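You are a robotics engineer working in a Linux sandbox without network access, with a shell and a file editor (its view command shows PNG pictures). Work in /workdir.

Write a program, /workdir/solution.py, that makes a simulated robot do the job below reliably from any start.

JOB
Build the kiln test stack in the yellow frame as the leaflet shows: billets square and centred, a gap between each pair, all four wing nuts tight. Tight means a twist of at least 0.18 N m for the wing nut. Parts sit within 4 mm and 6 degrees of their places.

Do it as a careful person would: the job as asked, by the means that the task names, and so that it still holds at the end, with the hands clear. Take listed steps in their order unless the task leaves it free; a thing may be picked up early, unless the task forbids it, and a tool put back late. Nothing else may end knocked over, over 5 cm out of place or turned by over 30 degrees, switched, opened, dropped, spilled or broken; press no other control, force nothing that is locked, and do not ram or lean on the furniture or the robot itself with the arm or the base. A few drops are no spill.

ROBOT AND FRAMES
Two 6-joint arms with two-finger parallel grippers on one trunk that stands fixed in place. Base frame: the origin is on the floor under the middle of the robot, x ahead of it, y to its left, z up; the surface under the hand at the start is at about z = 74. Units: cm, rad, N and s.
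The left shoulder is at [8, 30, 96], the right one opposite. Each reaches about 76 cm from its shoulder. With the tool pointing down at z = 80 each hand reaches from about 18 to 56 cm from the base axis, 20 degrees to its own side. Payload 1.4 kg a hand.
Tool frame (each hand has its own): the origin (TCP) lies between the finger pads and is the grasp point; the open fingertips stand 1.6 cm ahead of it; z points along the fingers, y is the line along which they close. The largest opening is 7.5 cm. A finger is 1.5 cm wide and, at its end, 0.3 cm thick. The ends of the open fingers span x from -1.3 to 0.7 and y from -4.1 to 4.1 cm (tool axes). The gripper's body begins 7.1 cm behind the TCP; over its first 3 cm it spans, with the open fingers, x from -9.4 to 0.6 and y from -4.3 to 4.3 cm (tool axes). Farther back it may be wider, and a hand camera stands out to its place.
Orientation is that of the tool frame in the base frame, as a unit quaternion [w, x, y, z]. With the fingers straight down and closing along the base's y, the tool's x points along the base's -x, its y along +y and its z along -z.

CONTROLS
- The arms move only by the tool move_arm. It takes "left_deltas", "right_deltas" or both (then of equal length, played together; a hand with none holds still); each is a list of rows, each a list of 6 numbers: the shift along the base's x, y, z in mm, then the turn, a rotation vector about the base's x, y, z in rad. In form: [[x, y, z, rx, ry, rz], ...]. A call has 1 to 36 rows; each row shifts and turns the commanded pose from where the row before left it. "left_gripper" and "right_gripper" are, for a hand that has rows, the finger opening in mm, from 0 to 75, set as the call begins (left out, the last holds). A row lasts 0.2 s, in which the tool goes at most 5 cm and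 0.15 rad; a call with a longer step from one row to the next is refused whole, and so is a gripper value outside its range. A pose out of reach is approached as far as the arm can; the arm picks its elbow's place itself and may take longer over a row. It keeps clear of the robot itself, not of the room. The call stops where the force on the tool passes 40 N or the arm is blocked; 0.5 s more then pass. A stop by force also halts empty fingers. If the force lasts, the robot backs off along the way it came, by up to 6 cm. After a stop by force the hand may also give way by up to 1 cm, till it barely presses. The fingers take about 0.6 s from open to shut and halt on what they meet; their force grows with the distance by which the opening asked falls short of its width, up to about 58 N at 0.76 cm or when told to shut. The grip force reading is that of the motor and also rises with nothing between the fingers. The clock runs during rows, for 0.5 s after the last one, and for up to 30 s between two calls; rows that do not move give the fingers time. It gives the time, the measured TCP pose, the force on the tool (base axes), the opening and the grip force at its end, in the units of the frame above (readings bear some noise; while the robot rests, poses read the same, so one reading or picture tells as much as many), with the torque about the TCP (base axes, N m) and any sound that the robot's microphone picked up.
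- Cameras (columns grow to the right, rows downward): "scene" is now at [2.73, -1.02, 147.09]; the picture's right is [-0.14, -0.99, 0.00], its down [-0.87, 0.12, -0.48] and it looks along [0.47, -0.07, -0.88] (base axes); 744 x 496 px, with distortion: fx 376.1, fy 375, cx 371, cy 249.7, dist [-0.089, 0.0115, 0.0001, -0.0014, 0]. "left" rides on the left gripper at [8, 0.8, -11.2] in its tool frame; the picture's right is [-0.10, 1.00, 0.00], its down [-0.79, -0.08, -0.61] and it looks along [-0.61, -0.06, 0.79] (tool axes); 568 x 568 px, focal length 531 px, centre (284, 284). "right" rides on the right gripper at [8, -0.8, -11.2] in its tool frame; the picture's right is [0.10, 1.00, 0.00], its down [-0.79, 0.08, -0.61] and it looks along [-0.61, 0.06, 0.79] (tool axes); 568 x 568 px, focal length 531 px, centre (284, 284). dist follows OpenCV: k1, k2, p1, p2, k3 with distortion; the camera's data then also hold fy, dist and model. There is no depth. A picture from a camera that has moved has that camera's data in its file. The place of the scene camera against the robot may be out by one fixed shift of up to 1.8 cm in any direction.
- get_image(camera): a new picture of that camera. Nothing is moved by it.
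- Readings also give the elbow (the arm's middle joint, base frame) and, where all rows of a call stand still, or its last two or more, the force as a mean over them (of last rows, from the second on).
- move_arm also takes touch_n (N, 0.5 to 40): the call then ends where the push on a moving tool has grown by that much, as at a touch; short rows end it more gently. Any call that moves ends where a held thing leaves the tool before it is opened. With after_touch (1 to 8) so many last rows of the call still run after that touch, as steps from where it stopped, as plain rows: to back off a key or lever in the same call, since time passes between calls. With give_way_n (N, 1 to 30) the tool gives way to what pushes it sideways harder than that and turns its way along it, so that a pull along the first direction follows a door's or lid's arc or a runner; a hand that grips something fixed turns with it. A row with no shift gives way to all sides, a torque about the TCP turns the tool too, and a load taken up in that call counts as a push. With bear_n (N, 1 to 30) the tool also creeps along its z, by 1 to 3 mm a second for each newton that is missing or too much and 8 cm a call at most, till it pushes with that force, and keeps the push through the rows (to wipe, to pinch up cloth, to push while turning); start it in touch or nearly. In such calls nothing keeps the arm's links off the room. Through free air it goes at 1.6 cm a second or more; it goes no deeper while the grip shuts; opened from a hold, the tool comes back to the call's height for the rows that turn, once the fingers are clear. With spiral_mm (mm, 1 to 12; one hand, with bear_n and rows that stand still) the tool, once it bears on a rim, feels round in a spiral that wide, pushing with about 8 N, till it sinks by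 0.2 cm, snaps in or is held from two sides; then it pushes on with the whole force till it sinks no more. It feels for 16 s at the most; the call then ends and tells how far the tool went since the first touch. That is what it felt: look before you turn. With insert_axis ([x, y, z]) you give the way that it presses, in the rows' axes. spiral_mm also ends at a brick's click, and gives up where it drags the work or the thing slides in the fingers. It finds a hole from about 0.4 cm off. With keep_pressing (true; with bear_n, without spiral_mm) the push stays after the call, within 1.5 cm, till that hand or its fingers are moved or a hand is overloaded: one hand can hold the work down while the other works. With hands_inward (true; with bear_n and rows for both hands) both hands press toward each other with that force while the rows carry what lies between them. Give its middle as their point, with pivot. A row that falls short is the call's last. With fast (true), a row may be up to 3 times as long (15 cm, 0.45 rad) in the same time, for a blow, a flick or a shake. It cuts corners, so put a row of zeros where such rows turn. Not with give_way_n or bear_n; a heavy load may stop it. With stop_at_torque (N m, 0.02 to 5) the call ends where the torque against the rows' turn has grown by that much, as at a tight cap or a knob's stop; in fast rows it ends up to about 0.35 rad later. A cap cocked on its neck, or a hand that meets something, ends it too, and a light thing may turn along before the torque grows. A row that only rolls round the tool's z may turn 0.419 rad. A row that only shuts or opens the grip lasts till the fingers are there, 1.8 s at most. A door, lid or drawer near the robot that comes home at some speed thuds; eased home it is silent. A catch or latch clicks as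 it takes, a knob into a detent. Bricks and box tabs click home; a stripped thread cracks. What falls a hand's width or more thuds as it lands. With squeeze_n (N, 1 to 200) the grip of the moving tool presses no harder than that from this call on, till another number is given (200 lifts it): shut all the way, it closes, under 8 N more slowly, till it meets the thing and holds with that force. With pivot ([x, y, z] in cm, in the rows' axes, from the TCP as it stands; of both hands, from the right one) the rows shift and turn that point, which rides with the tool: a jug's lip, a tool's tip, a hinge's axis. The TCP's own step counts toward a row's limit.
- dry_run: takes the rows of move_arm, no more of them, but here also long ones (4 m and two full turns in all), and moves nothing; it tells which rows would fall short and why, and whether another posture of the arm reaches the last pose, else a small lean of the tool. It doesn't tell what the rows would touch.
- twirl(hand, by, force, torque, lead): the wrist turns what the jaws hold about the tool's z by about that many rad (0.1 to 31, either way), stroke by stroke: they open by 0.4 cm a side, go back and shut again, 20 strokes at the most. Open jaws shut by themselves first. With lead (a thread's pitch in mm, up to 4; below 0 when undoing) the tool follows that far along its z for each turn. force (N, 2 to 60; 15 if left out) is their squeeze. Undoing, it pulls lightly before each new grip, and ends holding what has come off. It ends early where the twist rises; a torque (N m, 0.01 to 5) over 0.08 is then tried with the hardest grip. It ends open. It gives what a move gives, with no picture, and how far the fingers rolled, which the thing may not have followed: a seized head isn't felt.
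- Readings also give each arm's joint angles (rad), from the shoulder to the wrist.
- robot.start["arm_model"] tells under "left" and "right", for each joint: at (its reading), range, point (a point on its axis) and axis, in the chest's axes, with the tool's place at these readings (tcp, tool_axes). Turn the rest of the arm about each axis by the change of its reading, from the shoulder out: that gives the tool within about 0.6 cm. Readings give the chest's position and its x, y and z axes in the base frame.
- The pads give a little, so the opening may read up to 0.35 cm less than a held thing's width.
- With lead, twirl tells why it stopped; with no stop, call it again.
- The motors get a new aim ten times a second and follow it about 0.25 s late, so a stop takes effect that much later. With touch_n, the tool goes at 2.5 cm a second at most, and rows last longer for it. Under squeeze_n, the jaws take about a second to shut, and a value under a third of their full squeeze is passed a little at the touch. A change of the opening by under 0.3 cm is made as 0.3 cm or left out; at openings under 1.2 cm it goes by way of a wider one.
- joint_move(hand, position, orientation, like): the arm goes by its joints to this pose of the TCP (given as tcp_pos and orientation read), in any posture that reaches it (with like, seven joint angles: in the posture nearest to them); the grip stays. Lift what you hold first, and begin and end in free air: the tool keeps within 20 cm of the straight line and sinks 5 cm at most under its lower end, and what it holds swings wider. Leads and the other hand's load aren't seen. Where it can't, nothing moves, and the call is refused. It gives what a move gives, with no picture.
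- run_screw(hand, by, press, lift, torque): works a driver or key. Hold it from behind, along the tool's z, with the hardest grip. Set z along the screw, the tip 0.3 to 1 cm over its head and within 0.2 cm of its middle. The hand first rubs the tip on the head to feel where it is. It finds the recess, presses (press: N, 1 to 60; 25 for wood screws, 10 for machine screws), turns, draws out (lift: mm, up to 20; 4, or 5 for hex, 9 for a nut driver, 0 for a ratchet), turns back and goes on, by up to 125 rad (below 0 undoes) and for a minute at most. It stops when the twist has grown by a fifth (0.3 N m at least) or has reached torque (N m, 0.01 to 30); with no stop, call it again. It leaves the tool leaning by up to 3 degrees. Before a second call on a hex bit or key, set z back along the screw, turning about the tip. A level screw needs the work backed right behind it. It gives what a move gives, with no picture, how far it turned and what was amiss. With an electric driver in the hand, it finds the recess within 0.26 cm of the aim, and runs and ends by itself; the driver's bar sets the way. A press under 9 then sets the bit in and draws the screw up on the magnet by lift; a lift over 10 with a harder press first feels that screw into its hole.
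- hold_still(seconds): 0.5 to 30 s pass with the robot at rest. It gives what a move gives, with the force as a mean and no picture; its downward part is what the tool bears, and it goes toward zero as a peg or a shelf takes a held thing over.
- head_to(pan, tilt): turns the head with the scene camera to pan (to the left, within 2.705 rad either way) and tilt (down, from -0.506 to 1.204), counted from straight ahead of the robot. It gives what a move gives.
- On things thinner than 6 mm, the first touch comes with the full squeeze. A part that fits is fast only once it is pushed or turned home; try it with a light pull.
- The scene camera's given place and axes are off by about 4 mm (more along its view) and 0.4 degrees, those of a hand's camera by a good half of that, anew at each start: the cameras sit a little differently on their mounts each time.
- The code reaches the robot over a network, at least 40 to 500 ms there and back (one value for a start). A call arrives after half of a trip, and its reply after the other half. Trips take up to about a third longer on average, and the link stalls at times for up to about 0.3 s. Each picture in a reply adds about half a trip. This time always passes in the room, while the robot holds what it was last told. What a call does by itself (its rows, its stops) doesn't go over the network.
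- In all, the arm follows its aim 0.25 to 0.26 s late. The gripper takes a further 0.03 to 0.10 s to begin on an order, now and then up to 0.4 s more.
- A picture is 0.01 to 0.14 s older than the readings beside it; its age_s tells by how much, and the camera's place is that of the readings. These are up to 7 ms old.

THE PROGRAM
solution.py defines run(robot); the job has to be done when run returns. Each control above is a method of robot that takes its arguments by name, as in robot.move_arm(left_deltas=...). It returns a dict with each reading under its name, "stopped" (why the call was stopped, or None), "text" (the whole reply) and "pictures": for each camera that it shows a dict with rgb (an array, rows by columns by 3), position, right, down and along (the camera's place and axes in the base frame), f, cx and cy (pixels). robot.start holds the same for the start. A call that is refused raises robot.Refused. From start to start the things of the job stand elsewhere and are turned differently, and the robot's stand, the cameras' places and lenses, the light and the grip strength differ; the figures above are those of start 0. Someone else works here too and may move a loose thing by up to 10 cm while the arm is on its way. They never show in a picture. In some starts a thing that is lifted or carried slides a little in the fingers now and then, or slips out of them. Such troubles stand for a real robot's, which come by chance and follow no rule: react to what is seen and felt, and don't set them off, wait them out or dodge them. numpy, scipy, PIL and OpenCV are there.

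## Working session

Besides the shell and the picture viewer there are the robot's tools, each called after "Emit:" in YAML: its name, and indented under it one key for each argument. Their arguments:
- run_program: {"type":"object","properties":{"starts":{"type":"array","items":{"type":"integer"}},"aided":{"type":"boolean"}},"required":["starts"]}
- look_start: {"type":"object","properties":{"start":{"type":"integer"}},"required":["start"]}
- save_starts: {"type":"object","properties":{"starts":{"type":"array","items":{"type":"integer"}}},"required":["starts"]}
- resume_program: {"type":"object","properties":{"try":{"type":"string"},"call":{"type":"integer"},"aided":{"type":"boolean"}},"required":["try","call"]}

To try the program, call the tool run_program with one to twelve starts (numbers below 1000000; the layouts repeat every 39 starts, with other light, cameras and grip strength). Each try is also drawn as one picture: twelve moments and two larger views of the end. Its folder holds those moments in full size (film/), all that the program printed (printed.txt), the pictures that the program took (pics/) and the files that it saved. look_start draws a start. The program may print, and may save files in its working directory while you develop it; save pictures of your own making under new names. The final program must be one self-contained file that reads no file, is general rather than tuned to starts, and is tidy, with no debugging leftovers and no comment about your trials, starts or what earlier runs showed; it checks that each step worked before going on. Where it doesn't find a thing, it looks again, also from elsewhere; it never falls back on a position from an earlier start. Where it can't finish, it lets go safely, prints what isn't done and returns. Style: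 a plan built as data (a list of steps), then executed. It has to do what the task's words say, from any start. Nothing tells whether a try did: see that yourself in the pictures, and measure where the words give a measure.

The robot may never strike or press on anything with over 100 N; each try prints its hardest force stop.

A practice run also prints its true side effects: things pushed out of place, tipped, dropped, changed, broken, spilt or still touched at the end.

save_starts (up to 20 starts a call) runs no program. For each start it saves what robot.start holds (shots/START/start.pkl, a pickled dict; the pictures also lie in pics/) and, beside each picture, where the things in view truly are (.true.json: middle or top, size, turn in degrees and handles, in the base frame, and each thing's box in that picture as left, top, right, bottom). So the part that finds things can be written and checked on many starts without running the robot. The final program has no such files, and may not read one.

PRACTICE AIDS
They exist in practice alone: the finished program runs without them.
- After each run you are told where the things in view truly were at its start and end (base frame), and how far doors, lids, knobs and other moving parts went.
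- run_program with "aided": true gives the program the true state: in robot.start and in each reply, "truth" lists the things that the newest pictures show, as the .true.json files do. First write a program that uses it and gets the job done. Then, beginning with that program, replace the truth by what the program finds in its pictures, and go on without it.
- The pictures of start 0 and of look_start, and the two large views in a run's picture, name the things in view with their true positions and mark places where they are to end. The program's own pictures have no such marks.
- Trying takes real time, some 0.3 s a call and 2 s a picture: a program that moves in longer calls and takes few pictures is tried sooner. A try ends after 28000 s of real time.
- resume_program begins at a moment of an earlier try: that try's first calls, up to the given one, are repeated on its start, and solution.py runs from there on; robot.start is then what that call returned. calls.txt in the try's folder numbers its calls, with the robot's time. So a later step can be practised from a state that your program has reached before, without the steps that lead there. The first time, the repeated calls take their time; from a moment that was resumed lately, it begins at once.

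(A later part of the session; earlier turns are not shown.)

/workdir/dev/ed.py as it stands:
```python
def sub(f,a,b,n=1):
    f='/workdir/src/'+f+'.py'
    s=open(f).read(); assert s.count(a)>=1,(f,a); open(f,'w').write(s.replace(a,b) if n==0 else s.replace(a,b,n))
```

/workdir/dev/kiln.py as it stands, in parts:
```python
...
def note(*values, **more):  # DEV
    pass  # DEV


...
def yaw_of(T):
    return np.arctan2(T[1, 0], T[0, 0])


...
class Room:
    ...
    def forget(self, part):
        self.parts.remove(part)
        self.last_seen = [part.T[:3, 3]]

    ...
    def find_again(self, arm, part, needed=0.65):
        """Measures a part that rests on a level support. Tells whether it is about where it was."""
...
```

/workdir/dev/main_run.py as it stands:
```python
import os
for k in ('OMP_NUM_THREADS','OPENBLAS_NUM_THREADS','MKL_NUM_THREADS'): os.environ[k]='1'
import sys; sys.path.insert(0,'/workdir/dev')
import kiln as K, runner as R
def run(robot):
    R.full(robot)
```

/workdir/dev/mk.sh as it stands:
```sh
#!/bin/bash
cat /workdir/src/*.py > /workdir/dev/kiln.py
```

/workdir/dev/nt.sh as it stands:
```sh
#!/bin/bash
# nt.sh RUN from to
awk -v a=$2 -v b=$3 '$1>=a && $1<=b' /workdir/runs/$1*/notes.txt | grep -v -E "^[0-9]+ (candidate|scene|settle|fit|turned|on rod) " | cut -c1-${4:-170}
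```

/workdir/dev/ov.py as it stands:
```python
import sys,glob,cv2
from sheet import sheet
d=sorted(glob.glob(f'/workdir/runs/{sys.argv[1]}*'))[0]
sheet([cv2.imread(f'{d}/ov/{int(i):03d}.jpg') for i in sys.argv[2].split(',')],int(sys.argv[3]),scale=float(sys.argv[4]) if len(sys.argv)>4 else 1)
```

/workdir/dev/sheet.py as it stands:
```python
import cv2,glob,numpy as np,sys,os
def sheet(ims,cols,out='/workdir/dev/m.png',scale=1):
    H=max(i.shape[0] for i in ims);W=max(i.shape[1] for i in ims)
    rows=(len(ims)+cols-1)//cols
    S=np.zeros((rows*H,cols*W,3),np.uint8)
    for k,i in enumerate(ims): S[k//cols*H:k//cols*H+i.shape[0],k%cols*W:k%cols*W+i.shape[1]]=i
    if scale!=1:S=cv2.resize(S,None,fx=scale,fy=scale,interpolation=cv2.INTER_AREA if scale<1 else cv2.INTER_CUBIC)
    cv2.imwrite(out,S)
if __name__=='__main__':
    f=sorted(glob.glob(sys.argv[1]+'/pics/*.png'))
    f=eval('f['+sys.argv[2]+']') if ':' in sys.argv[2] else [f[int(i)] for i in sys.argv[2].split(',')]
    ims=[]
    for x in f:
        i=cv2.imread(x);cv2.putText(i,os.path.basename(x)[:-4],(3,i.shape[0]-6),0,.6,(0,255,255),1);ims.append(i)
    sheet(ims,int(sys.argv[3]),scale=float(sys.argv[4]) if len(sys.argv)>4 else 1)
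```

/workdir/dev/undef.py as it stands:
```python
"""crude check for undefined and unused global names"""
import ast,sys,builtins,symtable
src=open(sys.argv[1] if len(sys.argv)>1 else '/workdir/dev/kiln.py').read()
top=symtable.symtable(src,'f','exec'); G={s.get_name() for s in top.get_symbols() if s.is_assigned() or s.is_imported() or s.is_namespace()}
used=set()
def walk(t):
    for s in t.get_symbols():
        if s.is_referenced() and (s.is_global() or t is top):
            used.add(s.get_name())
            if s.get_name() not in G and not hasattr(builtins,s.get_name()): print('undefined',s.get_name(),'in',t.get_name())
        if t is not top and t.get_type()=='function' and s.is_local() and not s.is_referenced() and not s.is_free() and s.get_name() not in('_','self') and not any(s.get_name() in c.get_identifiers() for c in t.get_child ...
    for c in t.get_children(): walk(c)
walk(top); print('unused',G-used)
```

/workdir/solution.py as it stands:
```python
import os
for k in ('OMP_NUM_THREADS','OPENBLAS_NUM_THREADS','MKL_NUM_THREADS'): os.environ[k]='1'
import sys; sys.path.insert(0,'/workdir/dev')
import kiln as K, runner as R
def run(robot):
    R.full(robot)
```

```bash
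cd /workdir/dev; bash nt.sh 044_start224 228 262 200; echo ------; bash nt.sh 044_start228 415 470 160
```

```text
230 dipped [-0.11 0.05 -0.81 | 0.7 1.2 -0.0] [-0.70 1.80 -2.10]
231 held sticker (0.88 161) [-0.00 -0.00 0.00 | 0.0 0.0 0.0] <54>
231 heights [-0.97 -0.64] [-0.11 0.05 -0.81 | 0.7 1.2 -0.0]
232 down [0.04 -0.06 0.49 | -0.0 -0.2 0.2] [-0.50 0.30 0.00]
235 found sticker True [36.98 -3.85 84.49] 179.83 <55>
235 placed sticker [0.12 -0.12 0.09] 0.07
235 CHECKPOINT 9 call 235 t 511.10
235 STEP 10 thread on a sticker
235 move sticker left 4.17 [56.44 21.21] [-4.89 0.00 1.05] 0.66 3.90
237 found sticker True [56.78 21.75 74.80] 68.57 <56>
242 closed 2.11 [-2.00 0.70 -0.10]
244 held sticker (0.92 175) [-0.41 -0.05 0.03 | -0.0 -0.5 -0.1] <57>
244 TROUBLE thread on a sticker the rods are out of reach with this grip
250 survey ((blue [28.70 -44.80] 1) (sticker [56.00 21.20] 68) (bar [56.60 -17.40] 87) (blue [32.60 15.00] 3) (bar [51.80 -3.70] 86) (nut [37.90 -59.20] 0) (nut [37.40 33.30] 0) (nut [31.30 -57.60] 0)
250 move sticker left 5.41 [56.03 21.20] [-4.89 0.00 1.05] 0.66 3.90
252 found sticker True [56.29 21.70 74.80] 68.30 <59>
257 closed 2.11 [0.50 0.40 1.00]
259 held sticker (0.93 167) [-0.25 -0.02 0.00 | -0.1 -0.3 0.0] <60>
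261 held sticker (0.94 170) [-0.10 0.01 0.00 | 0.3 0.0 0.1] <61>
------
417 held nut (0.91 124) [0.03 0.00 -0.01 | -0.0 -0.1 0.6] <109>
419 dipped [0.34 -0.17 -0.20 | 0.2 -0.0 4.0] [-0.60 -0.10 1.60]
420 felt [0.61 -0.66 -0.36 | -6.2 -7.5 3.0] [-0.90 0.30 8.00] None
422 held nut (0.85 116) [-0.03 -0.00 -0.02 | -0.3 2.0 0.6] <110>
424 held nut (0.86 118) [-0.03 0.00 0.00 | -0.1 0.8 0.3] <111>
428 held nut (0.91 124) [-0.03 0.00 0.01 | 0.1 -0.0 -0.1] <112>
429 dipped [0.33 -0.29 -0.16 | -0.4 -0.6 4.7] [-1.80 1.30 2.90]
430 felt [0.89 -0.73 -0.25 | -6.8 -8.3 5.1] [-1.10 1.00 10.40] None
432 held nut (0.82 113) [0.04 -0.00 -0.01 | -0.2 0.1 0.5] <113>
434 held nut (0.82 113) [0.01 -0.00 -0.00 | 0.0 -0.1 -0.3] <114>
439 held nut (0.90 123) [-0.04 0.00 0.02 | 0.2 -0.0 -0.2] <115>
440 dipped [0.19 -0.18 -0.14 | 0.1 -0.8 4.9] [-0.90 0.70 1.20]
441 felt [0.65 -0.68 -0.18 | -6.3 -9.4 4.6] [0.00 -0.70 9.10] None
443 held nut (0.85 117) [0.02 0.00 -0.01 | -0.2 0.2 0.5] <116>
445 held nut (0.85 116) [0.01 0.00 -0.00 | 0.1 0.1 -0.1] <117>
451 held nut (0.89 123) [-0.04 0.00 0.02 | 0.0 -0.0 -0.1] <118>
456 dipped [0.50 -0.46 -0.10 | -0.6 -0.2 4.7] [-1.50 1.20 1.20]
457 felt [1.29 -1.06 -1.42 | -2.0 -1.8 4.6] [0.20 0.40 -0.50] stopped in row 2 (left hand): it sank and bears again, or is held from two sides; the commanded po
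459 held nut (0.86 89) [-0.05 0.00 0.02 | -0.1 0.5 0.3] <119>
460 TROUBLE set on a wing nut the wing nut doesn't go over its rod
468 survey ((nut [37.20 -56.00] 0) (nut [30.20 -51.00] 0) (nut [28.30 34.90] 0) (nut [38.40 33.30] 0)) <120>
470 nut 0.57 (0.89 197) [28.09 35.34 74.00] 146.97 -0.00 0.00 <121>
470 nut 0.38 none [28.25 34.94 75.00] <122>
470 nut move left 3.20 [28.10 35.35 74.00] True 0.60 [49.92 -3.56 90.30] 0.00
```

```bash
cd /workdir/dev; bash nt.sh 044_start221 426 500 160 | grep -v -E " (fallen|located) " | head -40; python ov.py 044_start221 92,93,94,95 2 0.8
```

```text
429 searched (bar) <106>
433 searched (bar) <107>
438 found bar True [62.16 -10.12 74.90] 91.51 <108>
438 searched () <109>
438 drag right 15.72 [62.38 -18.31 75.80] 0.60 [-2.41 -14.81 -9.58 -22.98]
440 found bar True [62.11 -10.09 74.90] 91.61 <110>
444 poked [0.18 -0.06 -0.33 | -0.1 -0.4 -0.2] [0.70 -1.60 1.50]
446 dragged [0.53 0.29 -0.36 | 0.7 -1.3 0.8] [0.90 1.70 1.90] [-2.41 -14.81 -9.58 -22.98]
447 expected [55.59 -33.57] 69.82
450 survey ((bar [55.70 -32.70] 74) (nut [38.20 40.50] 0) (nut [43.90 -49.70] 0) (nut [31.90 39.10] 0) (nut [37.30 -48.00] 0)) <111>
450 move bar right 2.57 [55.66 -32.74] [-0.49 0.00 0.95] 0.66 3.90
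452 found bar True [55.79 -32.78 74.90] 73.89 <112>
457 closed 2.15 [-1.50 0.30 -0.70]
459 held bar (0.88 166) [-0.12 0.01 0.01 | -0.1 -0.1 -0.1] <113>
461 held bar (0.92 169) [0.01 -0.01 -0.01 | -0.1 0.0 -0.0] <114>
467 held bar (0.92 169) [-0.01 0.00 0.00 | -0.1 -0.0 0.0] <115>
468 dipped [-0.02 0.04 -0.51 | -0.7 1.2 0.0] [0.10 0.80 -1.40]
469 held bar (0.95 173) [-0.00 -0.00 0.00 | -0.1 0.0 -0.0] <116>
469 heights [-0.33 -0.69] [-0.02 0.04 -0.51 | -0.7 1.2 -0.0]
470 down [0.21 0.08 1.38 | -0.0 -0.4 -0.0] [-2.40 -0.90 7.30]
473 found bar False [47.39 -11.38 87.90] -0.10 <117>
475 overseen bar (0.72 152) [1.01 -0.15 0.00 | 0.0 0.0 0.0] <118>
475 placed bar [1.01 -0.15 0.00] 0.04
475 move bar right 2.60 [48.40 -11.53] [-2.44 0.00 1.51] 0.30 3.90
477 found bar True [47.82 -11.23 89.24] 0.05 <119>
480 closed 2.15 [-0.70 0.60 -0.80]
482 held bar (0.93 174) [-0.16 0.02 0.04 | -0.1 -0.2 -0.1] <120>
484 held bar (0.94 173) [-0.06 -0.01 0.02 | -0.0 -0.1 -0.0] <121>
488 held bar (0.94 173) [-0.00 -0.00 0.00 | -0.0 0.0 -0.0] <122>
489 dipped [-0.04 -0.15 -0.64 | -0.8 0.8 -0.2] [-0.40 -0.20 -0.80]
490 held bar (0.95 174) [-0.00 0.00 0.01 | -0.0 0.0 0.0] <123>
490 heights [-0.52 -0.76] [-0.05 -0.15 -0.64 | -0.8 0.8 -0.2]
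491 down [-0.03 -0.04 0.00 | 0.0 -0.3 0.3] [-1.00 0.30 -0.10]
494 found bar True [47.38 -11.42 87.90] 0.12 <124>
494 placed bar [-0.01 -0.04 -0.00] 0.22
496 AUDIT 15 True [-0.08 -7.04 0.13] [-0.04 6.87 0.03] [-3.82 -0.08 0.09] [3.67 -0.07 0.29]
496 CHECKPOINT 15 call 496 t 1234.30
496 STEP 16 set on a wing nut
498 nut 0.51 (0.84 197) [37.68 41.77 74.86] 41.41 89.42 -1.91 <125>
498 nut 0.38 none [38.20 40.55 75.00] <126>
```

View /workdir/dev/m.png

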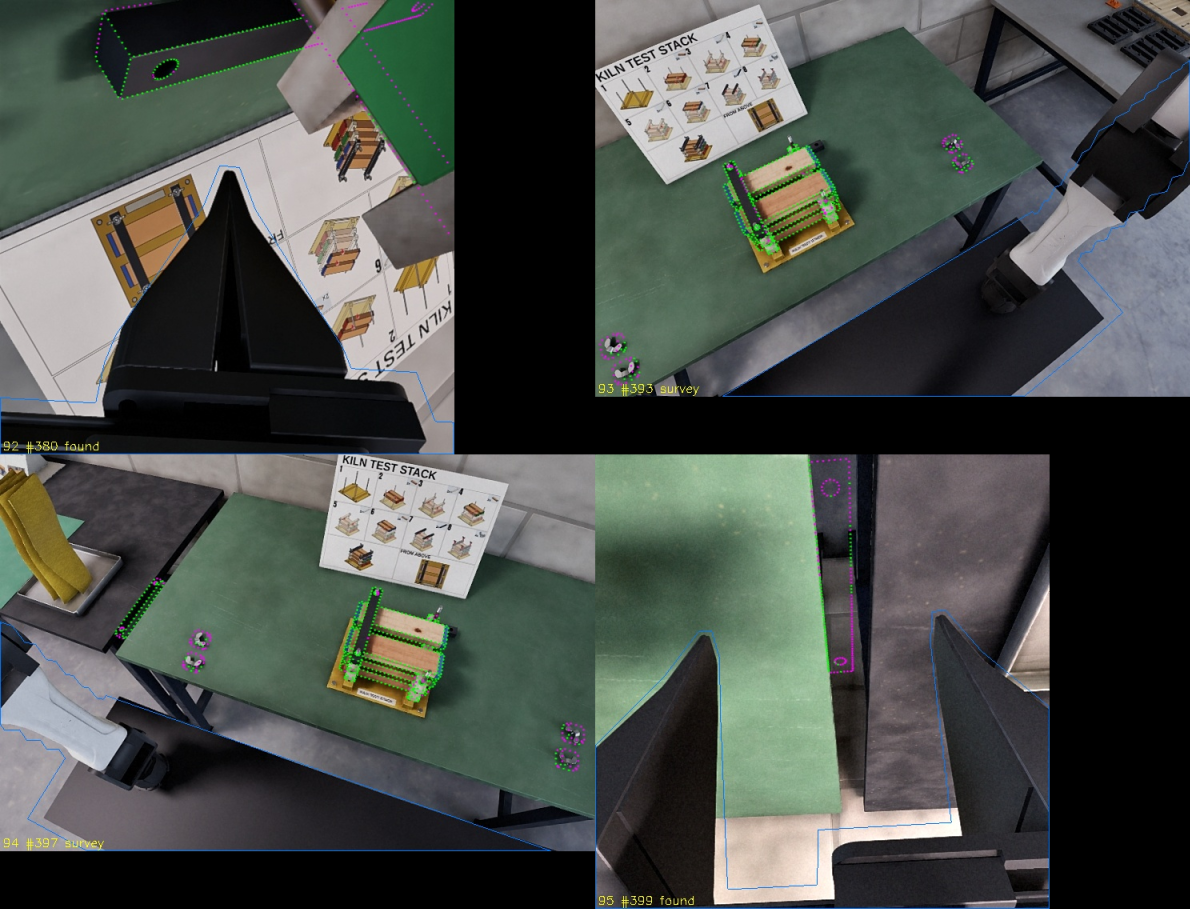

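```bash
cd /workdir; cat > /tmp/s.py <<'E'
import glob,re,collections
C=collections.Counter(); 
for f in sorted(glob.glob('runs/04[1-4]_*/notes.txt')):
    seq=None
    for l in open(f):
        w=l.split()
        if w[1]=='nut' and w[2]=='move' or w[1] in('CHECKPOINT','TROUBLE'):
            if seq:
                key=(len([s for s in seq if s[0]=='d']),len([s for s in seq if s[0]=='f']),w[1]=='TROUBLE' and ' '.join(w[-5:]))
                C[key]+=1
                if key[0]>=2: print(f[5:17],key,[s[1] for s in seq])
            seq=[] if w[1]=='nut' else None
        elif seq is not None and w[1] in('dipped','felt'):
            seq.append((w[1][0],w[1][0]+' '.join(w[2:5])[1:]))
for k in sorted(C,key=str): print(k,C[k])
E
python /tmp/s.py | cut -c1-260
```

```text
043_start209 (2, 1, False) ['d-0.12 -0.22 -0.36', 'f-0.06 -0.35 -0.44', 'd0.12 -0.12 -0.88']
043_start209 (2, 1, False) ['d-0.14 -0.01 -0.24', 'f0.06 -0.01 -0.42', 'd0.20 0.11 -0.82']
043_start210 (3, 3, False) ['d-0.16 -0.19 -0.26', 'f-0.08 -0.17 -0.34', 'd-0.19 -0.11 -0.29', 'f-0.11 -0.09 -0.39', 'd-0.02 0.02 -0.30', 'f0.13 0.13 -0.96']
043_start210 (2, 2, False) ['d-0.05 0.09 -0.28', 'f0.07 0.14 -0.50', 'd0.01 0.11 -0.26', 'f0.31 -0.17 -0.87']
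043_start210 (3, 2, False) ['d-0.09 0.06 -0.20', 'f-0.06 -0.01 -0.25', 'd0.03 0.10 -0.23', 'f0.06 0.14 -0.26', 'd-0.06 -0.11 -0.93']
043_start211 (2, 1, False) ['d-0.00 0.11 -0.31', 'f-0.16 0.30 -0.32', 'd-0.02 -0.12 -1.04']
043_start211 (2, 2, False) ['d-0.20 -0.05 -0.27', 'f-0.15 0.10 -0.40', 'd0.03 0.04 -0.27', 'f0.13 0.05 -0.98']
043_start211 (2, 1, False) ['d-0.08 -0.09 -0.38', 'f-0.12 -0.09 -0.39', 'd0.01 -0.06 -1.08']
043_start212 (2, 2, False) ['d-0.16 -0.11 -0.36', 'f-0.13 0.05 -0.47', 'd-0.03 -0.07 -0.37', 'f0.19 -0.07 -1.06']
043_start212 (2, 2, False) ['d-0.12 -0.11 -0.32', 'f-0.07 -0.05 -0.37', 'd0.10 0.03 -0.30', 'f0.18 0.02 -1.13']
043_start212 (4, 4, "doesn't go over its rod") ['d-0.07 0.01 -0.41', 'f-0.09 0.03 -0.44', 'd-0.24 -0.04 -0.42', 'f-0.23 -0.02 -0.42', 'd-0.08 -0.10 -0.45', 'f-0.10 0.02 -0.44', 'd-0.07 -0.01 -0.46', 'f-0.06 0.08 -0.46']
043_start212 (4, 4, "doesn't go over its rod") ['d-0.18 -0.12 -0.54', 'f-0.22 -0.10 -0.55', 'd-0.22 -0.11 -0.53', 'f-0.28 -0.12 -0.52', 'd-0.14 -0.04 -0.55', 'f-0.20 -0.04 -0.53', 'd-0.27 -0.27 -0.55', 'f-0.32 -0.24 -0.55']
043_start212 (4, 4, "doesn't go over its rod") ['d-0.11 -0.02 -0.44', 'f-0.16 0.07 -0.44', 'd-0.10 -0.06 -0.45', 'f-0.13 0.01 -0.44', 'd-0.14 -0.06 -0.39', 'f-0.16 0.02 -0.39', 'd-0.20 -0.06 -0.48', 'f-0.21 0.02 -0.46']
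043_start214 (3, 3, False) ['d-0.13 0.08 -0.29', 'f-0.14 -0.04 -0.37', 'd-0.18 0.17 -0.29', 'f-0.18 0.08 -0.36', 'd-0.04 0.12 -0.25', 'f-0.03 -0.10 -0.94']
043_start215 (4, 3, "doesn't go over its rod") ['d0.13 0.08 -0.24', 'f0.42 -0.18 -1.07', 'd0.20 0.00 -0.15', 'f0.93 -0.02 -1.09', 'd0.16 -0.09 0.05', 'f1.12 -0.94 -1.26', 'd-0.03 0.17 -0.72']
043_start215 (4, 4, False) ['d0.06 -0.10 -0.38', 'f0.52 0.08 -1.30', 'd0.24 -0.05 -0.15', 'f0.74 -0.26 -0.64', 'd0.40 -0.14 -0.43', 'f0.55 -0.11 -0.92', 'd0.17 0.04 -0.50', 'f0.26 0.01 -1.07']
043_start215 (2, 1, False) ['d-0.18 0.04 -0.23', 'f-0.11 -0.01 -0.26', 'd0.02 -0.07 -0.93']
043_start216 (2, 1, False) ['d0.22 -0.21 -0.24', 'f0.34 -0.23 -0.27', 'd0.14 0.02 -0.96']
043_start217 (2, 1, False) ['d0.18 -0.25 -0.28', 'f0.26 -0.40 -0.35', 'd0.14 -0.04 -0.80']
043_start217 (4, 4, "doesn't go over its rod") ['d-0.16 -0.10 -0.20', 'f-0.20 0.01 -0.25', 'd-0.19 0.03 -0.18', 'f-0.17 0.06 -0.19', 'd-0.24 -0.09 -0.20', 'f-0.23 -0.02 -0.23', 'd-0.06 -0.01 -0.20', 'f-0.02 0.03 -0.23']
043_start217 (2, 1, False) ['d-0.22 0.01 -0.21', 'f-0.17 0.08 -0.24', 'd0.12 0.05 -0.95']
043_start217 (3, 2, False) ['d-0.07 -0.04 -0.22', 'f-0.20 0.02 -0.21', 'd0.01 -0.04 -0.24', 'f-0.06 -0.01 -0.24', 'd-0.02 0.03 -0.95']
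043_start218 (3, 2, False) ['d-0.12 -0.05 -0.30', 'f-0.12 0.04 -0.37', 'd-0.08 -0.05 -0.34', 'f-0.10 0.02 -0.41', 'd-0.04 -0.03 -1.03']
043_start242 (2, 0, False) ['d0.04 -0.01 -0.73', 'd0.04 -0.06 -1.02']
043_start242 (2, 2, False) ['d-0.06 0.17 -0.23', 'f0.05 0.00 -0.30', 'd-0.13 -0.06 -0.21', 'f0.27 -0.06 -0.89']
043_start242 (4, 4, "doesn't go over its rod") ['d-0.02 0.02 -0.27', 'f-0.04 -0.01 -0.26', 'd-0.19 0.02 -0.33', 'f-0.19 -0.04 -0.33', 'd-0.29 0.03 -0.30', 'f-0.29 -0.02 -0.33', 'd-0.11 -0.19 -0.31', 'f-0.14 -0.25 -0.29']
044_start221 (3, 3, False) ['d0.17 -0.11 -0.17', 'f0.42 -0.37 -0.25', 'd0.35 -0.22 -0.17', 'f0.77 -0.53 -0.15', 'd0.24 -0.10 -0.20', 'f0.36 -0.14 -1.03']
044_start221 (3, 2, False) ['d0.15 -0.23 -0.24', 'f0.26 -0.39 -0.27', 'd0.05 -0.12 -0.21', 'f0.13 -0.28 -0.22', 'd0.15 -0.00 -0.74']
044_start222 (2, 1, False) ['d0.31 -0.18 -0.25', 'f0.44 -0.24 -0.27', 'd0.21 -0.14 -0.95']
044_start222 (2, 1, False) ['d-0.00 -0.16 -0.37', 'f-0.03 -0.11 -0.42', 'd0.06 0.13 -1.12']
044_start223 (2, 1, False) ['d0.02 0.07 -0.31', 'f-0.01 -0.02 -0.36', 'd0.08 -0.16 -1.08']
044_start223 (2, 1, False) ['d0.35 0.10 -0.22', 'f0.35 0.18 -0.23', 'd0.13 0.04 -0.95']
044_start224 (2, 1, False) ['d0.34 0.09 -0.18', 'f0.43 0.25 -0.18', 'd0.12 0.09 -0.91']
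044_start227 (3, 3, False) ['d0.03 0.10 -0.27', 'f0.22 0.16 -0.34', 'd0.39 0.33 -0.30', 'f0.57 0.46 -0.27', 'd0.15 0.06 -0.27', 'f0.39 0.07 -0.96']
044_start228 (4, 4, "doesn't go over its rod") ['d0.34 -0.17 -0.20', 'f0.61 -0.66 -0.36', 'd0.33 -0.29 -0.16', 'f0.89 -0.73 -0.25', 'd0.19 -0.18 -0.14', 'f0.65 -0.68 -0.18', 'd0.50 -0.46 -0.10', 'f1.29 -1.06 -1.42']
044_start228 (2, 2, False) ['d0.41 -0.38 -0.17', 'f0.83 -0.79 -0.27', 'd0.22 -0.11 -0.21', 'f0.18 0.01 -0.85']
044_start228 (3, 2, False) ['d-0.05 -0.04 -0.30', 'f-0.03 -0.09 -0.29', 'd0.37 0.17 -0.36', 'f0.38 0.07 -0.39', 'd0.05 -0.05 -1.05']
044_start229 (2, 1, False) ['d-0.07 -0.02 -0.36', 'f-0.11 -0.03 -0.35', 'd-0.01 0.05 -1.07']
(1, 0, False) 38
(1, 1, False) 26
(2, 0, False) 1
(2, 1, False) 14
(2, 2, False) 6
(3, 2, False) 5
(3, 3, False) 4
(4, 3, "doesn't go over its rod") 1
(4, 4, "doesn't go over its rod") 6
(4, 4, False) 1
```

```bash
cd /workdir/dev; cat > /tmp/e.py <<'E'
import sys; sys.path.insert(0,'/workdir/dev')
from ed import sub
sub('j_nuts','for beyond in (0.27, 0.35, 0.15, 0.5):','for beyond in (0.2, 0.1, 0.35, 0.22, 0.0):')
sub('z_plan','''    if part.fallen:
        room.forget(part)
''','''    if part.fallen:
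        room.forget(part)
    elif not room.find_again(arm, part):
        room.parts.remove(part)
''')
sub('i_nearer','''    note("expected", part.T[:2, 3], np.degrees(yaw_of(part.T)))
''','''    note("expected", part.T[:2, 3], np.degrees(yaw_of(part.T)))
    room.last_seen = [part.T[:3, 3], start]
''')
E
python /tmp/e.py; bash mk.sh; cat ../src/d_finding.py
```

```text
# ---------------------------------------------------------------- finding things by colour

def between(value, low, high, soft=0.05):
    return np.clip(np.minimum(value - low, high - value) / (2 * soft) + 0.5, 0, 1)


def materials(view):
    """For each material a picture of how much each pixel looks like it, from 0 to 1."""
    if view.materials:
        return view.materials
    tone = np.log(cv2.GaussianBlur(view.rgb, (0, 0), 0.9) + 4)
    light, red, blue = tone[..., 1], tone[..., 0] - tone[..., 1], tone[..., 2] - tone[..., 1]
    green = -(red + blue) / 2
    mat = (green > 0.08) & (red < 0.05) & (blue < 0.05) & (view.hidden == 0)
    usual = np.median(green[mat]) if mat.sum() > 2000 else 0.2
    share = cv2.GaussianBlur(mat.astype(np.float32), (0, 0), 20)
    level = np.median(light[mat]) if mat.sum() > 2000 else np.median(light) - 0.3
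    light = light - (cv2.GaussianBlur(light * mat, (0, 0), 20) + 0.02 * level) / (share + 0.02)
    view.materials = {
        "table": between(green, 0.5 * usual, 5, 0.03) * between(red, -2, 0.1),
        "yellow": between(red, 0.1, 0.7) * between(blue, -5, -0.68),
        "wood": between(red, 0.1, 0.72) * between(blue, -0.62, -0.08) * between(light, 0.0, 5, 0.1),
        "red": between(red - 0.5 * np.abs(blue), 0.6, 5),
        "green": between(green, usual + 0.1, 5) * between(red, -3, 0.05),
        "blue": between(red, -3, 0.1) * between(blue, 0.28, 5),
        "sticker": between(red, -0.03, 0.29) * between(blue, -0.2, 0.09) * between(light, 0.35, 5, 0.15),
        "paper": between(red, -0.11, 0.3) * between(tone[..., 1] - level, -0.3, 5, 0.15),
        "bar": between(red, -0.13, 0.32) * between(blue, -0.05, 0.45) * between(light, -5, -0.1, 0.15),
    }
    return view.materials


def patterns(kind):
    """Patches (material, weight, x, y, length, width) that make up a thing's top face."""
    if kind == "frame":
        length, width = 2 * PLATE[0], 2 * PLATE[1]
        return [("yellow", 1.0, 0, 0, length, width)] + [
            ("yellow", -0.25, x, y, dx, dy) for s in (-1, 1)
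            for x, y, dx, dy in ((s * (length / 2 + 1.5), 0, 2, width), (0, s * (width / 2 + 1.5), length, 2))]
    if kind == "leaflet":
        return [("paper", 0.5, 1, 0, 2, 42), ("paper", 0.5, 5, 0, 10, 46), ("paper", -0.8, -1.5, 0, 2, 42)]
    if kind in ("sticker", "bar"):
        length, width = STRIP
        return [(kind, 1.0, 0, 0, length, width - 0.4)] + [
            patch for s in (-1, 1) for patch in ((kind, -0.4, 0, s * (width / 2 + 1.8), length, 1.0),
                                                 (kind, -0.1, s * (length / 2 + 1.0), 0, 1.5, width))]
    length, width = BILLET
    return [("wood", 0.5, 0, 0, length - 2, width - 0.4)] + [
        (kind, 0.35, s * (length / 2 - PAINT / 2), 0, PAINT, width - 0.6) for s in (-1, 1)]


def candidates(view, kind, top, area, count, yaws, cell=0.25, known=()):
    """Likely places (score, x, y, yaw) of a thing whose top face lies level at height top.

    area is (x, y, radius). The picture is warped to a plan view for each yaw and the
    thing's patches are summed over it."""
    looks = materials(view)
    size = 2 * int((area[2] + 14) / cell) + 1
    line = (np.arange(size) - size // 2) * cell
    gx, gy = np.meshgrid(line, line)
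    ground = np.dstack([gx + area[0], gy + area[1], np.full_like(gx, top)])
    pixels, seen = view.project(ground), view.shows(ground, 0)
    parts = patterns(kind)
    free = view.covered_by(known) == 0
    plans = {name: np.where(seen, interpolate((looks[name] * free).astype(np.float32), pixels), np.float32(0.3))
             for name in {part[0] for part in parts}}
    best, best_yaw = np.full((size, size), -1, np.float32), np.zeros((size, size))
    for yaw in yaws:
        warp = cv2.getRotationMatrix2D((size // 2, size // 2), np.degrees(yaw), 1)
        turned = {name: cv2.warpAffine(plan, warp, (size, size)) for name, plan in plans.items()}
        score = np.zeros((size, size), np.float32)
        for name, weight, x, y, length, width in parts:
            mean = cv2.blur(turned[name], (int(length / cell) | 1, int(width / cell) | 1))
            score += weight * np.roll(mean, (-round(y / cell), -round(x / cell)), (0, 1))
        score = cv2.warpAffine(score, warp, (size, size), flags=cv2.WARP_INVERSE_MAP | cv2.INTER_LINEAR)
        best_yaw[score > best] = yaw
        best = np.maximum(best, score)
    best[np.hypot(gx, gy) > area[2]] = -1
    found = []
    for _ in range(count):
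        at = np.unravel_index(best.argmax(), best.shape)
        x, y, yaw = gx[at], gy[at], best_yaw[at]
        found.append((float(best[at]), x + area[0], y + area[1], yaw))
        along, across = (gx - x) * np.cos(yaw) + (gy - y) * np.sin(yaw), (gy - y) * np.cos(yaw) - (gx - x) * np.sin(yaw)
        best[(np.abs(along) < 14) & (np.abs(across) < (2.2 if kind in ("sticker", "bar") else 4.5))] = -1
    return found


def has_other_paint(view, part):
    """Whether the ends of a billet show the colour of another kind."""
    if part.kind not in PAINTS:
        return False
    length, width, height = part.shape.boxes[0, 1]
    ends = carry(part.T, list(itertools.product(np.array([-1, 1]) * (length - PAINT / 2), np.linspace(-0.8, 0.8, 9) * width, [height])))
    pixels = view.project(ends)[view.shows(ends)]
    shown = {kind: look_up(materials(view)[kind], pixels).sum() for kind in PAINTS}
    note("paint", part.kind, part.T[:2, 3], len(pixels), *shown.values())
    return max(shown.values()) > 2 * shown[part.kind] + 3


def overlaps(thing, others):
    middles = carry(thing.T, part_spheres(thing)[:, :3])
    return any(other.distance(middles).min() < 0.2 for other in others if other.kind != "leaflet")


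YAWS = np.arange(0, np.pi, np.pi / 60)


def flat_guesses(view, kind, count, known, area):
    """Parts of a kind that may lie flat on the table, by colour and then by edges: (merit, support, part)."""
    guesses = []
    for score, x, y, yaw in candidates(view, kind, TABLE + HEIGHT[kind], area, count, YAWS, 1 / 3, known):
        if score > (0.35 if kind in ("sticker", "bar") else 0.55):
            part = Thing(kind, flat(x, y, TABLE + HEIGHT[kind] / 2, yaw))
            support, points = Fit([view], [part], {part: sliding(part, 1.0, 0.4, 0.04)}, known, spacing=3).best(3, 0.85).support()
            note("candidate", kind, score, support, points, part.T)
            if points > 30 and score + support > 1.28:
                guesses.append((support + 0.5 * score, support, part))
    return guesses


def tumbling(part, eye, size):
    """Covariance of a part that may lie anyhow, its distance from the eye being least sure."""
    ray = np.r_[unit(part.T[:3, 3] - eye), 0, 0, 0]
    return size ** 2 * (sliding(part, 1.0, 0.5, 0.06) + np.outer(ray, ray) * 2.5 ** 2 + spinning(part, 0.24, 0) + spinning(part, 0.13, 1))


def is_borne(part, things, slack):
    """Whether a part rests on the table or on some of the things, rather than in the air or under the table."""
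    spheres = part_spheres(part)
    gap = clearance(carry(part.T, spheres[:, :3]), spheres[:, 3], [thing for thing in things if thing.kind != "leaflet"])
    return lowest_of(part.T, corners_of(part)) > TABLE - slack and gap < slack


def fallen_guesses(view, kind, count, known, area):
    """Like flat_guesses, for a part that may lie on its edge, aslant or on other things."""
    guesses, eye = [], view.T[:3, 3]
    paper = [thing for thing in known if thing.kind == "leaflet"]
    for top in TABLE + HEIGHT[kind] + np.array([1, 5, 10]):
        for (score, x, y, yaw), shape in itertools.product(candidates(view, kind, top, area, count, YAWS, 1 / 3, paper), (SHAPES[kind], ON_EDGE[kind])):
            part = Thing(kind, flat(x, y, top - shape.boxes[0, 1, 2], yaw), shape)
            if score > 0.25 and not any(other.kind == kind and norm(np.subtract(*view.project(np.array([other.T[:3, 3], part.T[:3, 3]])))) < 6 for other in known):
                support, points = Fit([view], [part], {part: tumbling(part, eye, 1)}, known, spacing=3).best(5, 0.92).support()
                note("fallen", kind, is_on_edge(part), score, support, points, part.T[:3, 3], np.degrees(turn_vector(flat(0, 0, 0, -yaw_of(part.T))[:3, :3] @ part.T[:3, :3])))
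                part.fallen = True
                if points > 60 and score + support > 1.2 and is_borne(part, known, 0.04 * norm(part.T[:3, 3] - eye)):
                    guesses.append((support + 0.5 * score - 0.04, support, part))
    return guesses


def likeness(view, kind, known):
    """How much each pixel looks like a part of a kind, from -1 to 1. What known things cover tells less."""
    looks = materials(view)
    own = looks[kind] if kind in ("sticker", "bar") else np.maximum(looks[kind], looks["wood"])
    own = np.where(view.covered_by([thing for thing in known if thing.kind != "frame"]) > 0, own - 0.7, 2 * own - 1)
    return cv2.GaussianBlur(own.astype(np.float32), (0, 0), 1.0)


def skin(half):
    """Points spread over the faces of a box, and for each the normal times its share of the area."""
    lines = [(np.arange(count) + 0.5) / count * 2 - 1 for count in (16, 4, 3)]
    points, normals = [], []
    for axis, side in itertools.product(range(3), (-1, 1)):
        face = list(itertools.product(*lines[:axis], [side], *lines[axis + 1:]))
        points += face
        normals += [side * np.eye(3)[axis] * half.prod() / half[axis] / len(face)] * len(face)
    return np.array(points) * half, np.array(normals)


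def cover_colours(part, views, known):
    """Moves a part till its silhouettes cover as much of its colours, and as little else, as they can."""
    random, maps = np.random.default_rng(0), [likeness(view, part.kind, known) for view in views]
    body, normals = skin(part.shape.boxes[0, 1])
    mean, doubt = np.zeros(6), tumbling(part, views[0].T[:3, 3], 1.4)
    for _ in range(16):
        twists = random.multivariate_normal(mean, doubt, 300)
        turns = (Rotation.from_rotvec(twists[:, 3:]).as_matrix() @ part.T[:3, :3]).swapaxes(1, 2)
        points = body @ turns + (part.T[:3, 3] + twists[:, :3])[:, None]
        scores = -20 * np.maximum(TABLE - points[..., 2].min(1), 0)
        for view, own in zip(views, maps):
            rays = points - view.T[:3, 3]
            areas = np.abs((normals @ turns * rays).sum(2)) / np.linalg.norm(rays, axis=2) ** 3 * norm(part.T[:3, 3] - view.T[:3, 3]) ** 2
            scores += (areas * view.shows(points) * look_up(own, view.project(points))).sum(1)
        best = twists[np.argsort(-scores)[:30]]
        mean, doubt = best.mean(0), 0.3 * doubt + np.cov(best.T)
    part.T = nudged(part.T, mean)


def locate(part, views, known):
    """Fits a part that may lie anyhow to several views at once. Gives the support and the part as found."""
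    results = []
    for shape, roll in [(SHAPES[part.kind], roll) for roll in (0, 0.45, -0.45)] + [(ON_EDGE[part.kind], 0)]:
        guess, cameras = Thing(part.kind, flat(*part.T[:3, 3], yaw_of(part.T)) @ pose(R=turn(X * roll)), shape), [view.T for view in views]
        cover_colours(guess, views, known)
        doubt = spread(0.4, 0.035) + sliding(guess, 0.8, 0, 0) + spinning(guess, 0.1, 0)
        fit = Fit(views, [guess], {guess: doubt, **{view: spread(0.08, 0.001) for view in views}}, known, spacing=4).best(7, 0.9)
        for view, T in zip(views, cameras):
            view.T = T
        note("located", part.kind, is_on_edge(guess), roll, fit.support(), guess.T[:3, 3], np.degrees(turn_vector(flat(0, 0, 0, -yaw_of(guess.T))[:3, :3] @ guess.T[:3, :3])))
        results.append((fit.support()[0] * is_borne(guess, known, 0.7), guess))
    support, guess = max(results, key=lambda result: result[0])
    quarters = round(tip_of(guess.T) / (np.pi / 2))
    on_edge = is_on_edge(guess) != bool(quarters % 2)
    found = Thing(part.kind, guess.T @ pose(R=turn(-X * quarters * np.pi / 2)), ON_EDGE[part.kind] if on_edge else None)
    found.fallen = on_edge or np.abs(carry(found.T, corners_of(found))[::2, 2] - TABLE).max() > 0.45
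    if not found.fallen:
        found.T = flat(*found.T[:2, 3], TABLE + HEIGHT[part.kind] / 2, yaw_of(found.T))
    return support, found


class TablePlan:
    """The table top as the scene camera shows it, on a grid."""

    CELL = 0.25

    def __init__(self, view, known, table=None):
        self.view = view
        gx, gy = np.meshgrid(np.arange(12, 95, self.CELL), np.arange(-95, 95, self.CELL), indexing="ij")
        self.ground = np.dstack([gx, gy, np.full_like(gx, TABLE)])
        covered = cv2.dilate(view.covered_by(known), np.ones((5, 5), np.uint8)) | cv2.dilate(view.hidden, np.ones((7, 7), np.uint8))
        pixels = view.project(self.ground)
        self.colours = interpolate(view.smooth, pixels)
        self.seen = view.shows(self.ground, 0) & (look_up(covered, pixels) == 0)
        self.low, self.high = self.extent(pixels, table)

    def extent(self, pixels, table):
        """The corners of the green top. With those from an earlier view, a mat on a nearby table is left out."""
        green = self.seen & (interpolate(materials(self.view)["table"].astype(np.float32), pixels) > 0.5)
        green = cv2.morphologyEx(green.astype(np.uint8), cv2.MORPH_OPEN, np.ones((9, 9), np.uint8))
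        _, labels, stats, _ = cv2.connectedComponentsWithStats(green)
        pieces = 1 + np.flatnonzero(stats[1:, cv2.CC_STAT_AREA] * self.CELL ** 2 > 60)
        points = self.ground[np.isin(labels, pieces)][:, :2]
        if table:
            points = np.vstack([points[np.abs(points[:, 1] - (table.low[1] + table.high[1]) / 2) < 72], table.low, table.high])
        return points.min(0), points.max(0)

    def on_table(self, points, margin=0.0):
        return ((points[..., :2] > self.low + margin) & (points[..., :2] < self.high - margin)).all(-1)

    def mean(self, values, where, size):
        window = (int(size / self.CELL) | 1,) * 2
        share = cv2.blur(where.astype(np.float32), window)
        return cv2.blur((values * where).astype(np.float32), window) / np.maximum(share, 1e-3)

    def spots(self):
        """Small spots that stand out from the table around them: (score, place), the best first."""
        seen = self.seen & self.on_table(self.ground, 1.0)
        tone = np.log(self.colours + 6)
        change = np.zeros_like(tone)
        plain = seen
        for _ in range(2):
            change = tone - np.dstack([self.mean(tone[..., i], plain, 7) for i in range(3)])
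            plain = seen & (np.abs(change).max(2) < 0.2)
        bright = np.maximum(change[..., 0], 2 * (change[..., 0] - change[..., 1]))
        odd = np.clip(bright / 0.4 - 0.4, 0, 1) + 0.3 * np.clip(-change[..., 1] / 0.3 - 0.5, 0, 1)
        odd *= seen & (self.mean(plain, seen, 7) > 0.3)
        inner, outer = (self.mean(odd, np.ones_like(seen), size) * size ** 2 for size in (4, 9))
        score = inner - 0.6 * (outer - inner)
        found = []
        while len(found) < 8 and score.max() > 0.4:
            at = np.unravel_index(score.argmax(), score.shape)
            near = np.linalg.norm(self.ground - self.ground[at], axis=2)
            middle = np.average(self.ground[near < 3], 0, odd[near < 3])
            found.append((float(score[at]), self.view.on_level(self.view.project(middle), TABLE + 1.0)[0]))
            score[near < 3.5] = 0
        return found


def find_leaflet(view, frame):
    """The leaflet, which leans back from its foot behind the frame."""
    x, y, _ = frame.T[:3, 3]
    score, x, y, yaw = candidates(view, "leaflet", TABLE, (x + 26, y, 18), 1, np.linspace(-0.15, 0.15, 13), cell=0.5)[0]
    supports = {}
    for aside in np.arange(-12, 12.1, 2):
        T = flat(x, y, TABLE, yaw) @ pose(aside * Y, turn(Y * 0.42))
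        sheet = Thing("leaflet", T, Shape(boxes=[((0, -21, 0), (0.1, 21, 30.5))]))
        supports[sheet] = Fit([view], [sheet], {sheet: spread((0.5, 1.2, 0), (0, 0.02, 0.03))}, [frame], spacing=3).best(2, 0.85).support()[0]
    T = max(supports, key=supports.get).T
    note("leaflet", score, max(supports.values()), T[:3, 3] - (x, y, TABLE), np.degrees(yaw), np.degrees(yaw_of(T)))
    return Thing("leaflet", T, Shape(boxes=[((-0.3, -21.5, 0), (2, 21.5, 31.5))])) if score > 0.2 else None
```

```bash
cd /workdir; grep -E "^(399|402|405) fit" runs/044_start221/notes.txt; cat > /tmp/s.py <<'E'
import glob,re
for f in sorted(glob.glob('runs/04[0-4]_*/notes.txt')):
    L=[l.split() for l in open(f)]
    for i,w in enumerate(L):
        if w[1]=='examined':
            fits=[x for x in L[max(0,i-9):i] if x[1]=='fit' and 'frame' not in x[3]]
            print(f[5:17],w[0],' '.join(w[2:9]),'| fit',[(x[4],x[5]) for x in fits][-1:])
E
python /tmp/s.py | head -70
```

```text
399 fit left (bar) 0.49 83 0.00 [-0.00 -0.00 -0.00 | -0.0 0.0 -0.0]
402 fit left (bar) 0.48 86 0.27 [-0.02 -0.01 -0.03 | -0.0 0.0 -0.0]
405 fit left (bar) 0.61 156 0.18 [0.01 -0.03 -0.02 | -0.0 0.0 -0.0]
040_start202 178 green ((green True True [42.78 18.39 79.04])) | fit []
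040_start202 193 green () <44> | fit []
040_start202 196 green () <46> | fit []
040_start202 209 green ((green True True [45.77 14.23 76.90])) | fit []
040_start202 222 green () <54> | fit []
040_start202 225 green () <56> | fit []
040_start202 238 green () <60> | fit []
040_start202 243 green () <62> | fit []
040_start202 259 green () <66> | fit []
040_start202 264 green () <68> | fit []
040_start207 73 red ((red True False [44.04 -5.28 78.09])) | fit []
041_start202 13 green 0.62 True False [47.22 15.44 76.60] | fit [('0.48', '135')]
041_start202 16 green 0.95 True False [47.04 15.59 76.26] | fit [('0.67', '166')]
043_start208 296 bar 0.80 True True [50.65 -7.85 75.70] | fit [('0.00', '0')]
043_start208 299 bar 0.72 True True [50.86 -8.21 75.38] | fit [('0.00', '0')]
043_start211 42 red 0.88 False False [31.99 -40.59 75.50] | fit [('0.77', '177')]
043_start211 61 red 0.95 True True [46.36 -1.09 77.04] | fit []
043_start212 125 red 0.98 True False [33.61 -60.94 75.98] | fit [('0.62', '167')]
043_start217 39 red 0.80 False False [22.07 -36.80 75.50] | fit [('0.73', '198')]
043_start217 42 red 0.46 True False [25.01 -36.28 76.69] | fit [('0.72', '191')]
044_start221 400 bar 0.57 True False [41.04 61.15 78.43] | fit [('0.49', '83')]
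044_start221 403 bar 0.50 True True [41.49 61.31 79.09] | fit [('0.48', '86')]
044_start221 417 bar 0.00 True False [54.21 55.82 85.12] | fit []
044_start221 419 bar 0.00 True False [52.03 55.38 86.00] | fit []
044_start221 423 bar 0.38 True True [60.69 62.38 75.60] | fit []
044_start221 425 bar 0.35 True False [61.21 63.91 76.32] | fit []
044_start225 101 blue 0.92 True False [35.32 -7.27 78.38] | fit [('1.00', '153')]
044_start225 116 blue 0.00 True False [34.62 -7.34 79.85] | fit []
044_start225 118 blue 1.00 True False [35.71 -7.30 77.55] | fit []
044_start225 265 green 0.70 True False [25.91 27.25 77.13] | fit [('0.74', '188')]
044_start225 268 green 0.94 True False [26.14 27.16 76.03] | fit [('0.76', '203')]
```

```bash
cd /workdir/dev; python - <<'E'
from ed import sub
sub('z_plan','elif not room.find_again(arm, part):','elif not room.find_again(arm, part, 0.55):')
E
bash mk.sh; python undef.py; cp main_run.py ../solution.py
```

```text
unused local values in note
unused local more in note
unused local x in billet_shape
unused local y in billet_shape
unused local side in nut_shape
unused local eye in outline
unused local step in outline
unused local here in pixel_motion
unused local .0 in genexpr
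unused local .0 in genexpr
unused local spacing in edges
unused local .0 in genexpr
unused local .0 in genexpr
unused local .0 in genexpr
unused local .0 in genexpr
unused local looks in candidates
unused local pixels in candidates
unused local seen in candidates
unused local free in candidates
unused local .0 in genexpr
unused local .0 in genexpr
unused local known in cover_colours
unused local .0 in genexpr
unused local opening in hand_outlines
unused local sign in hand_outlines
unused local here in camera_jacobian
unused local rows in settle
unused local error in settle
unused local across in part_spheres
unused local .0 in genexpr
unused local but in things
unused local kind in loose
unused local kind in placed_at
unused local goal in placed_at
unused local .0 in genexpr
unused local .0 in genexpr
unused local guessers in search
unused local place in search
unused local radius in search
unused local before in search
unused local .0 in genexpr
unused local .0 in genexpr
unused local .0 in genexpr
unused local .0 in genexpr
unused local heights in access
unused local T in access
unused local room in place_options
unused local arm in place_options
unused local grips in place_options
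unused local rise in place_options
unused local .0 in genexpr
unused local part in all_picks
unused local poses in stretch
unused local grip in stretch
unused local goal in bring_nearer
unused local .0 in genexpr
unused local .0 in genexpr
unused local goal in rod_approach
unused local goal in plan_nut
unused local .0 in genexpr
unused local facing in plan_wrench
unused local .0 in genexpr
unused local .0 in genexpr
unused local .0 in genexpr
unused local kind in get_ready
unused local kind in clear_hands
unused local z in make_plan
unused {'billet_shape', 'strip_shape', 'run'}
```

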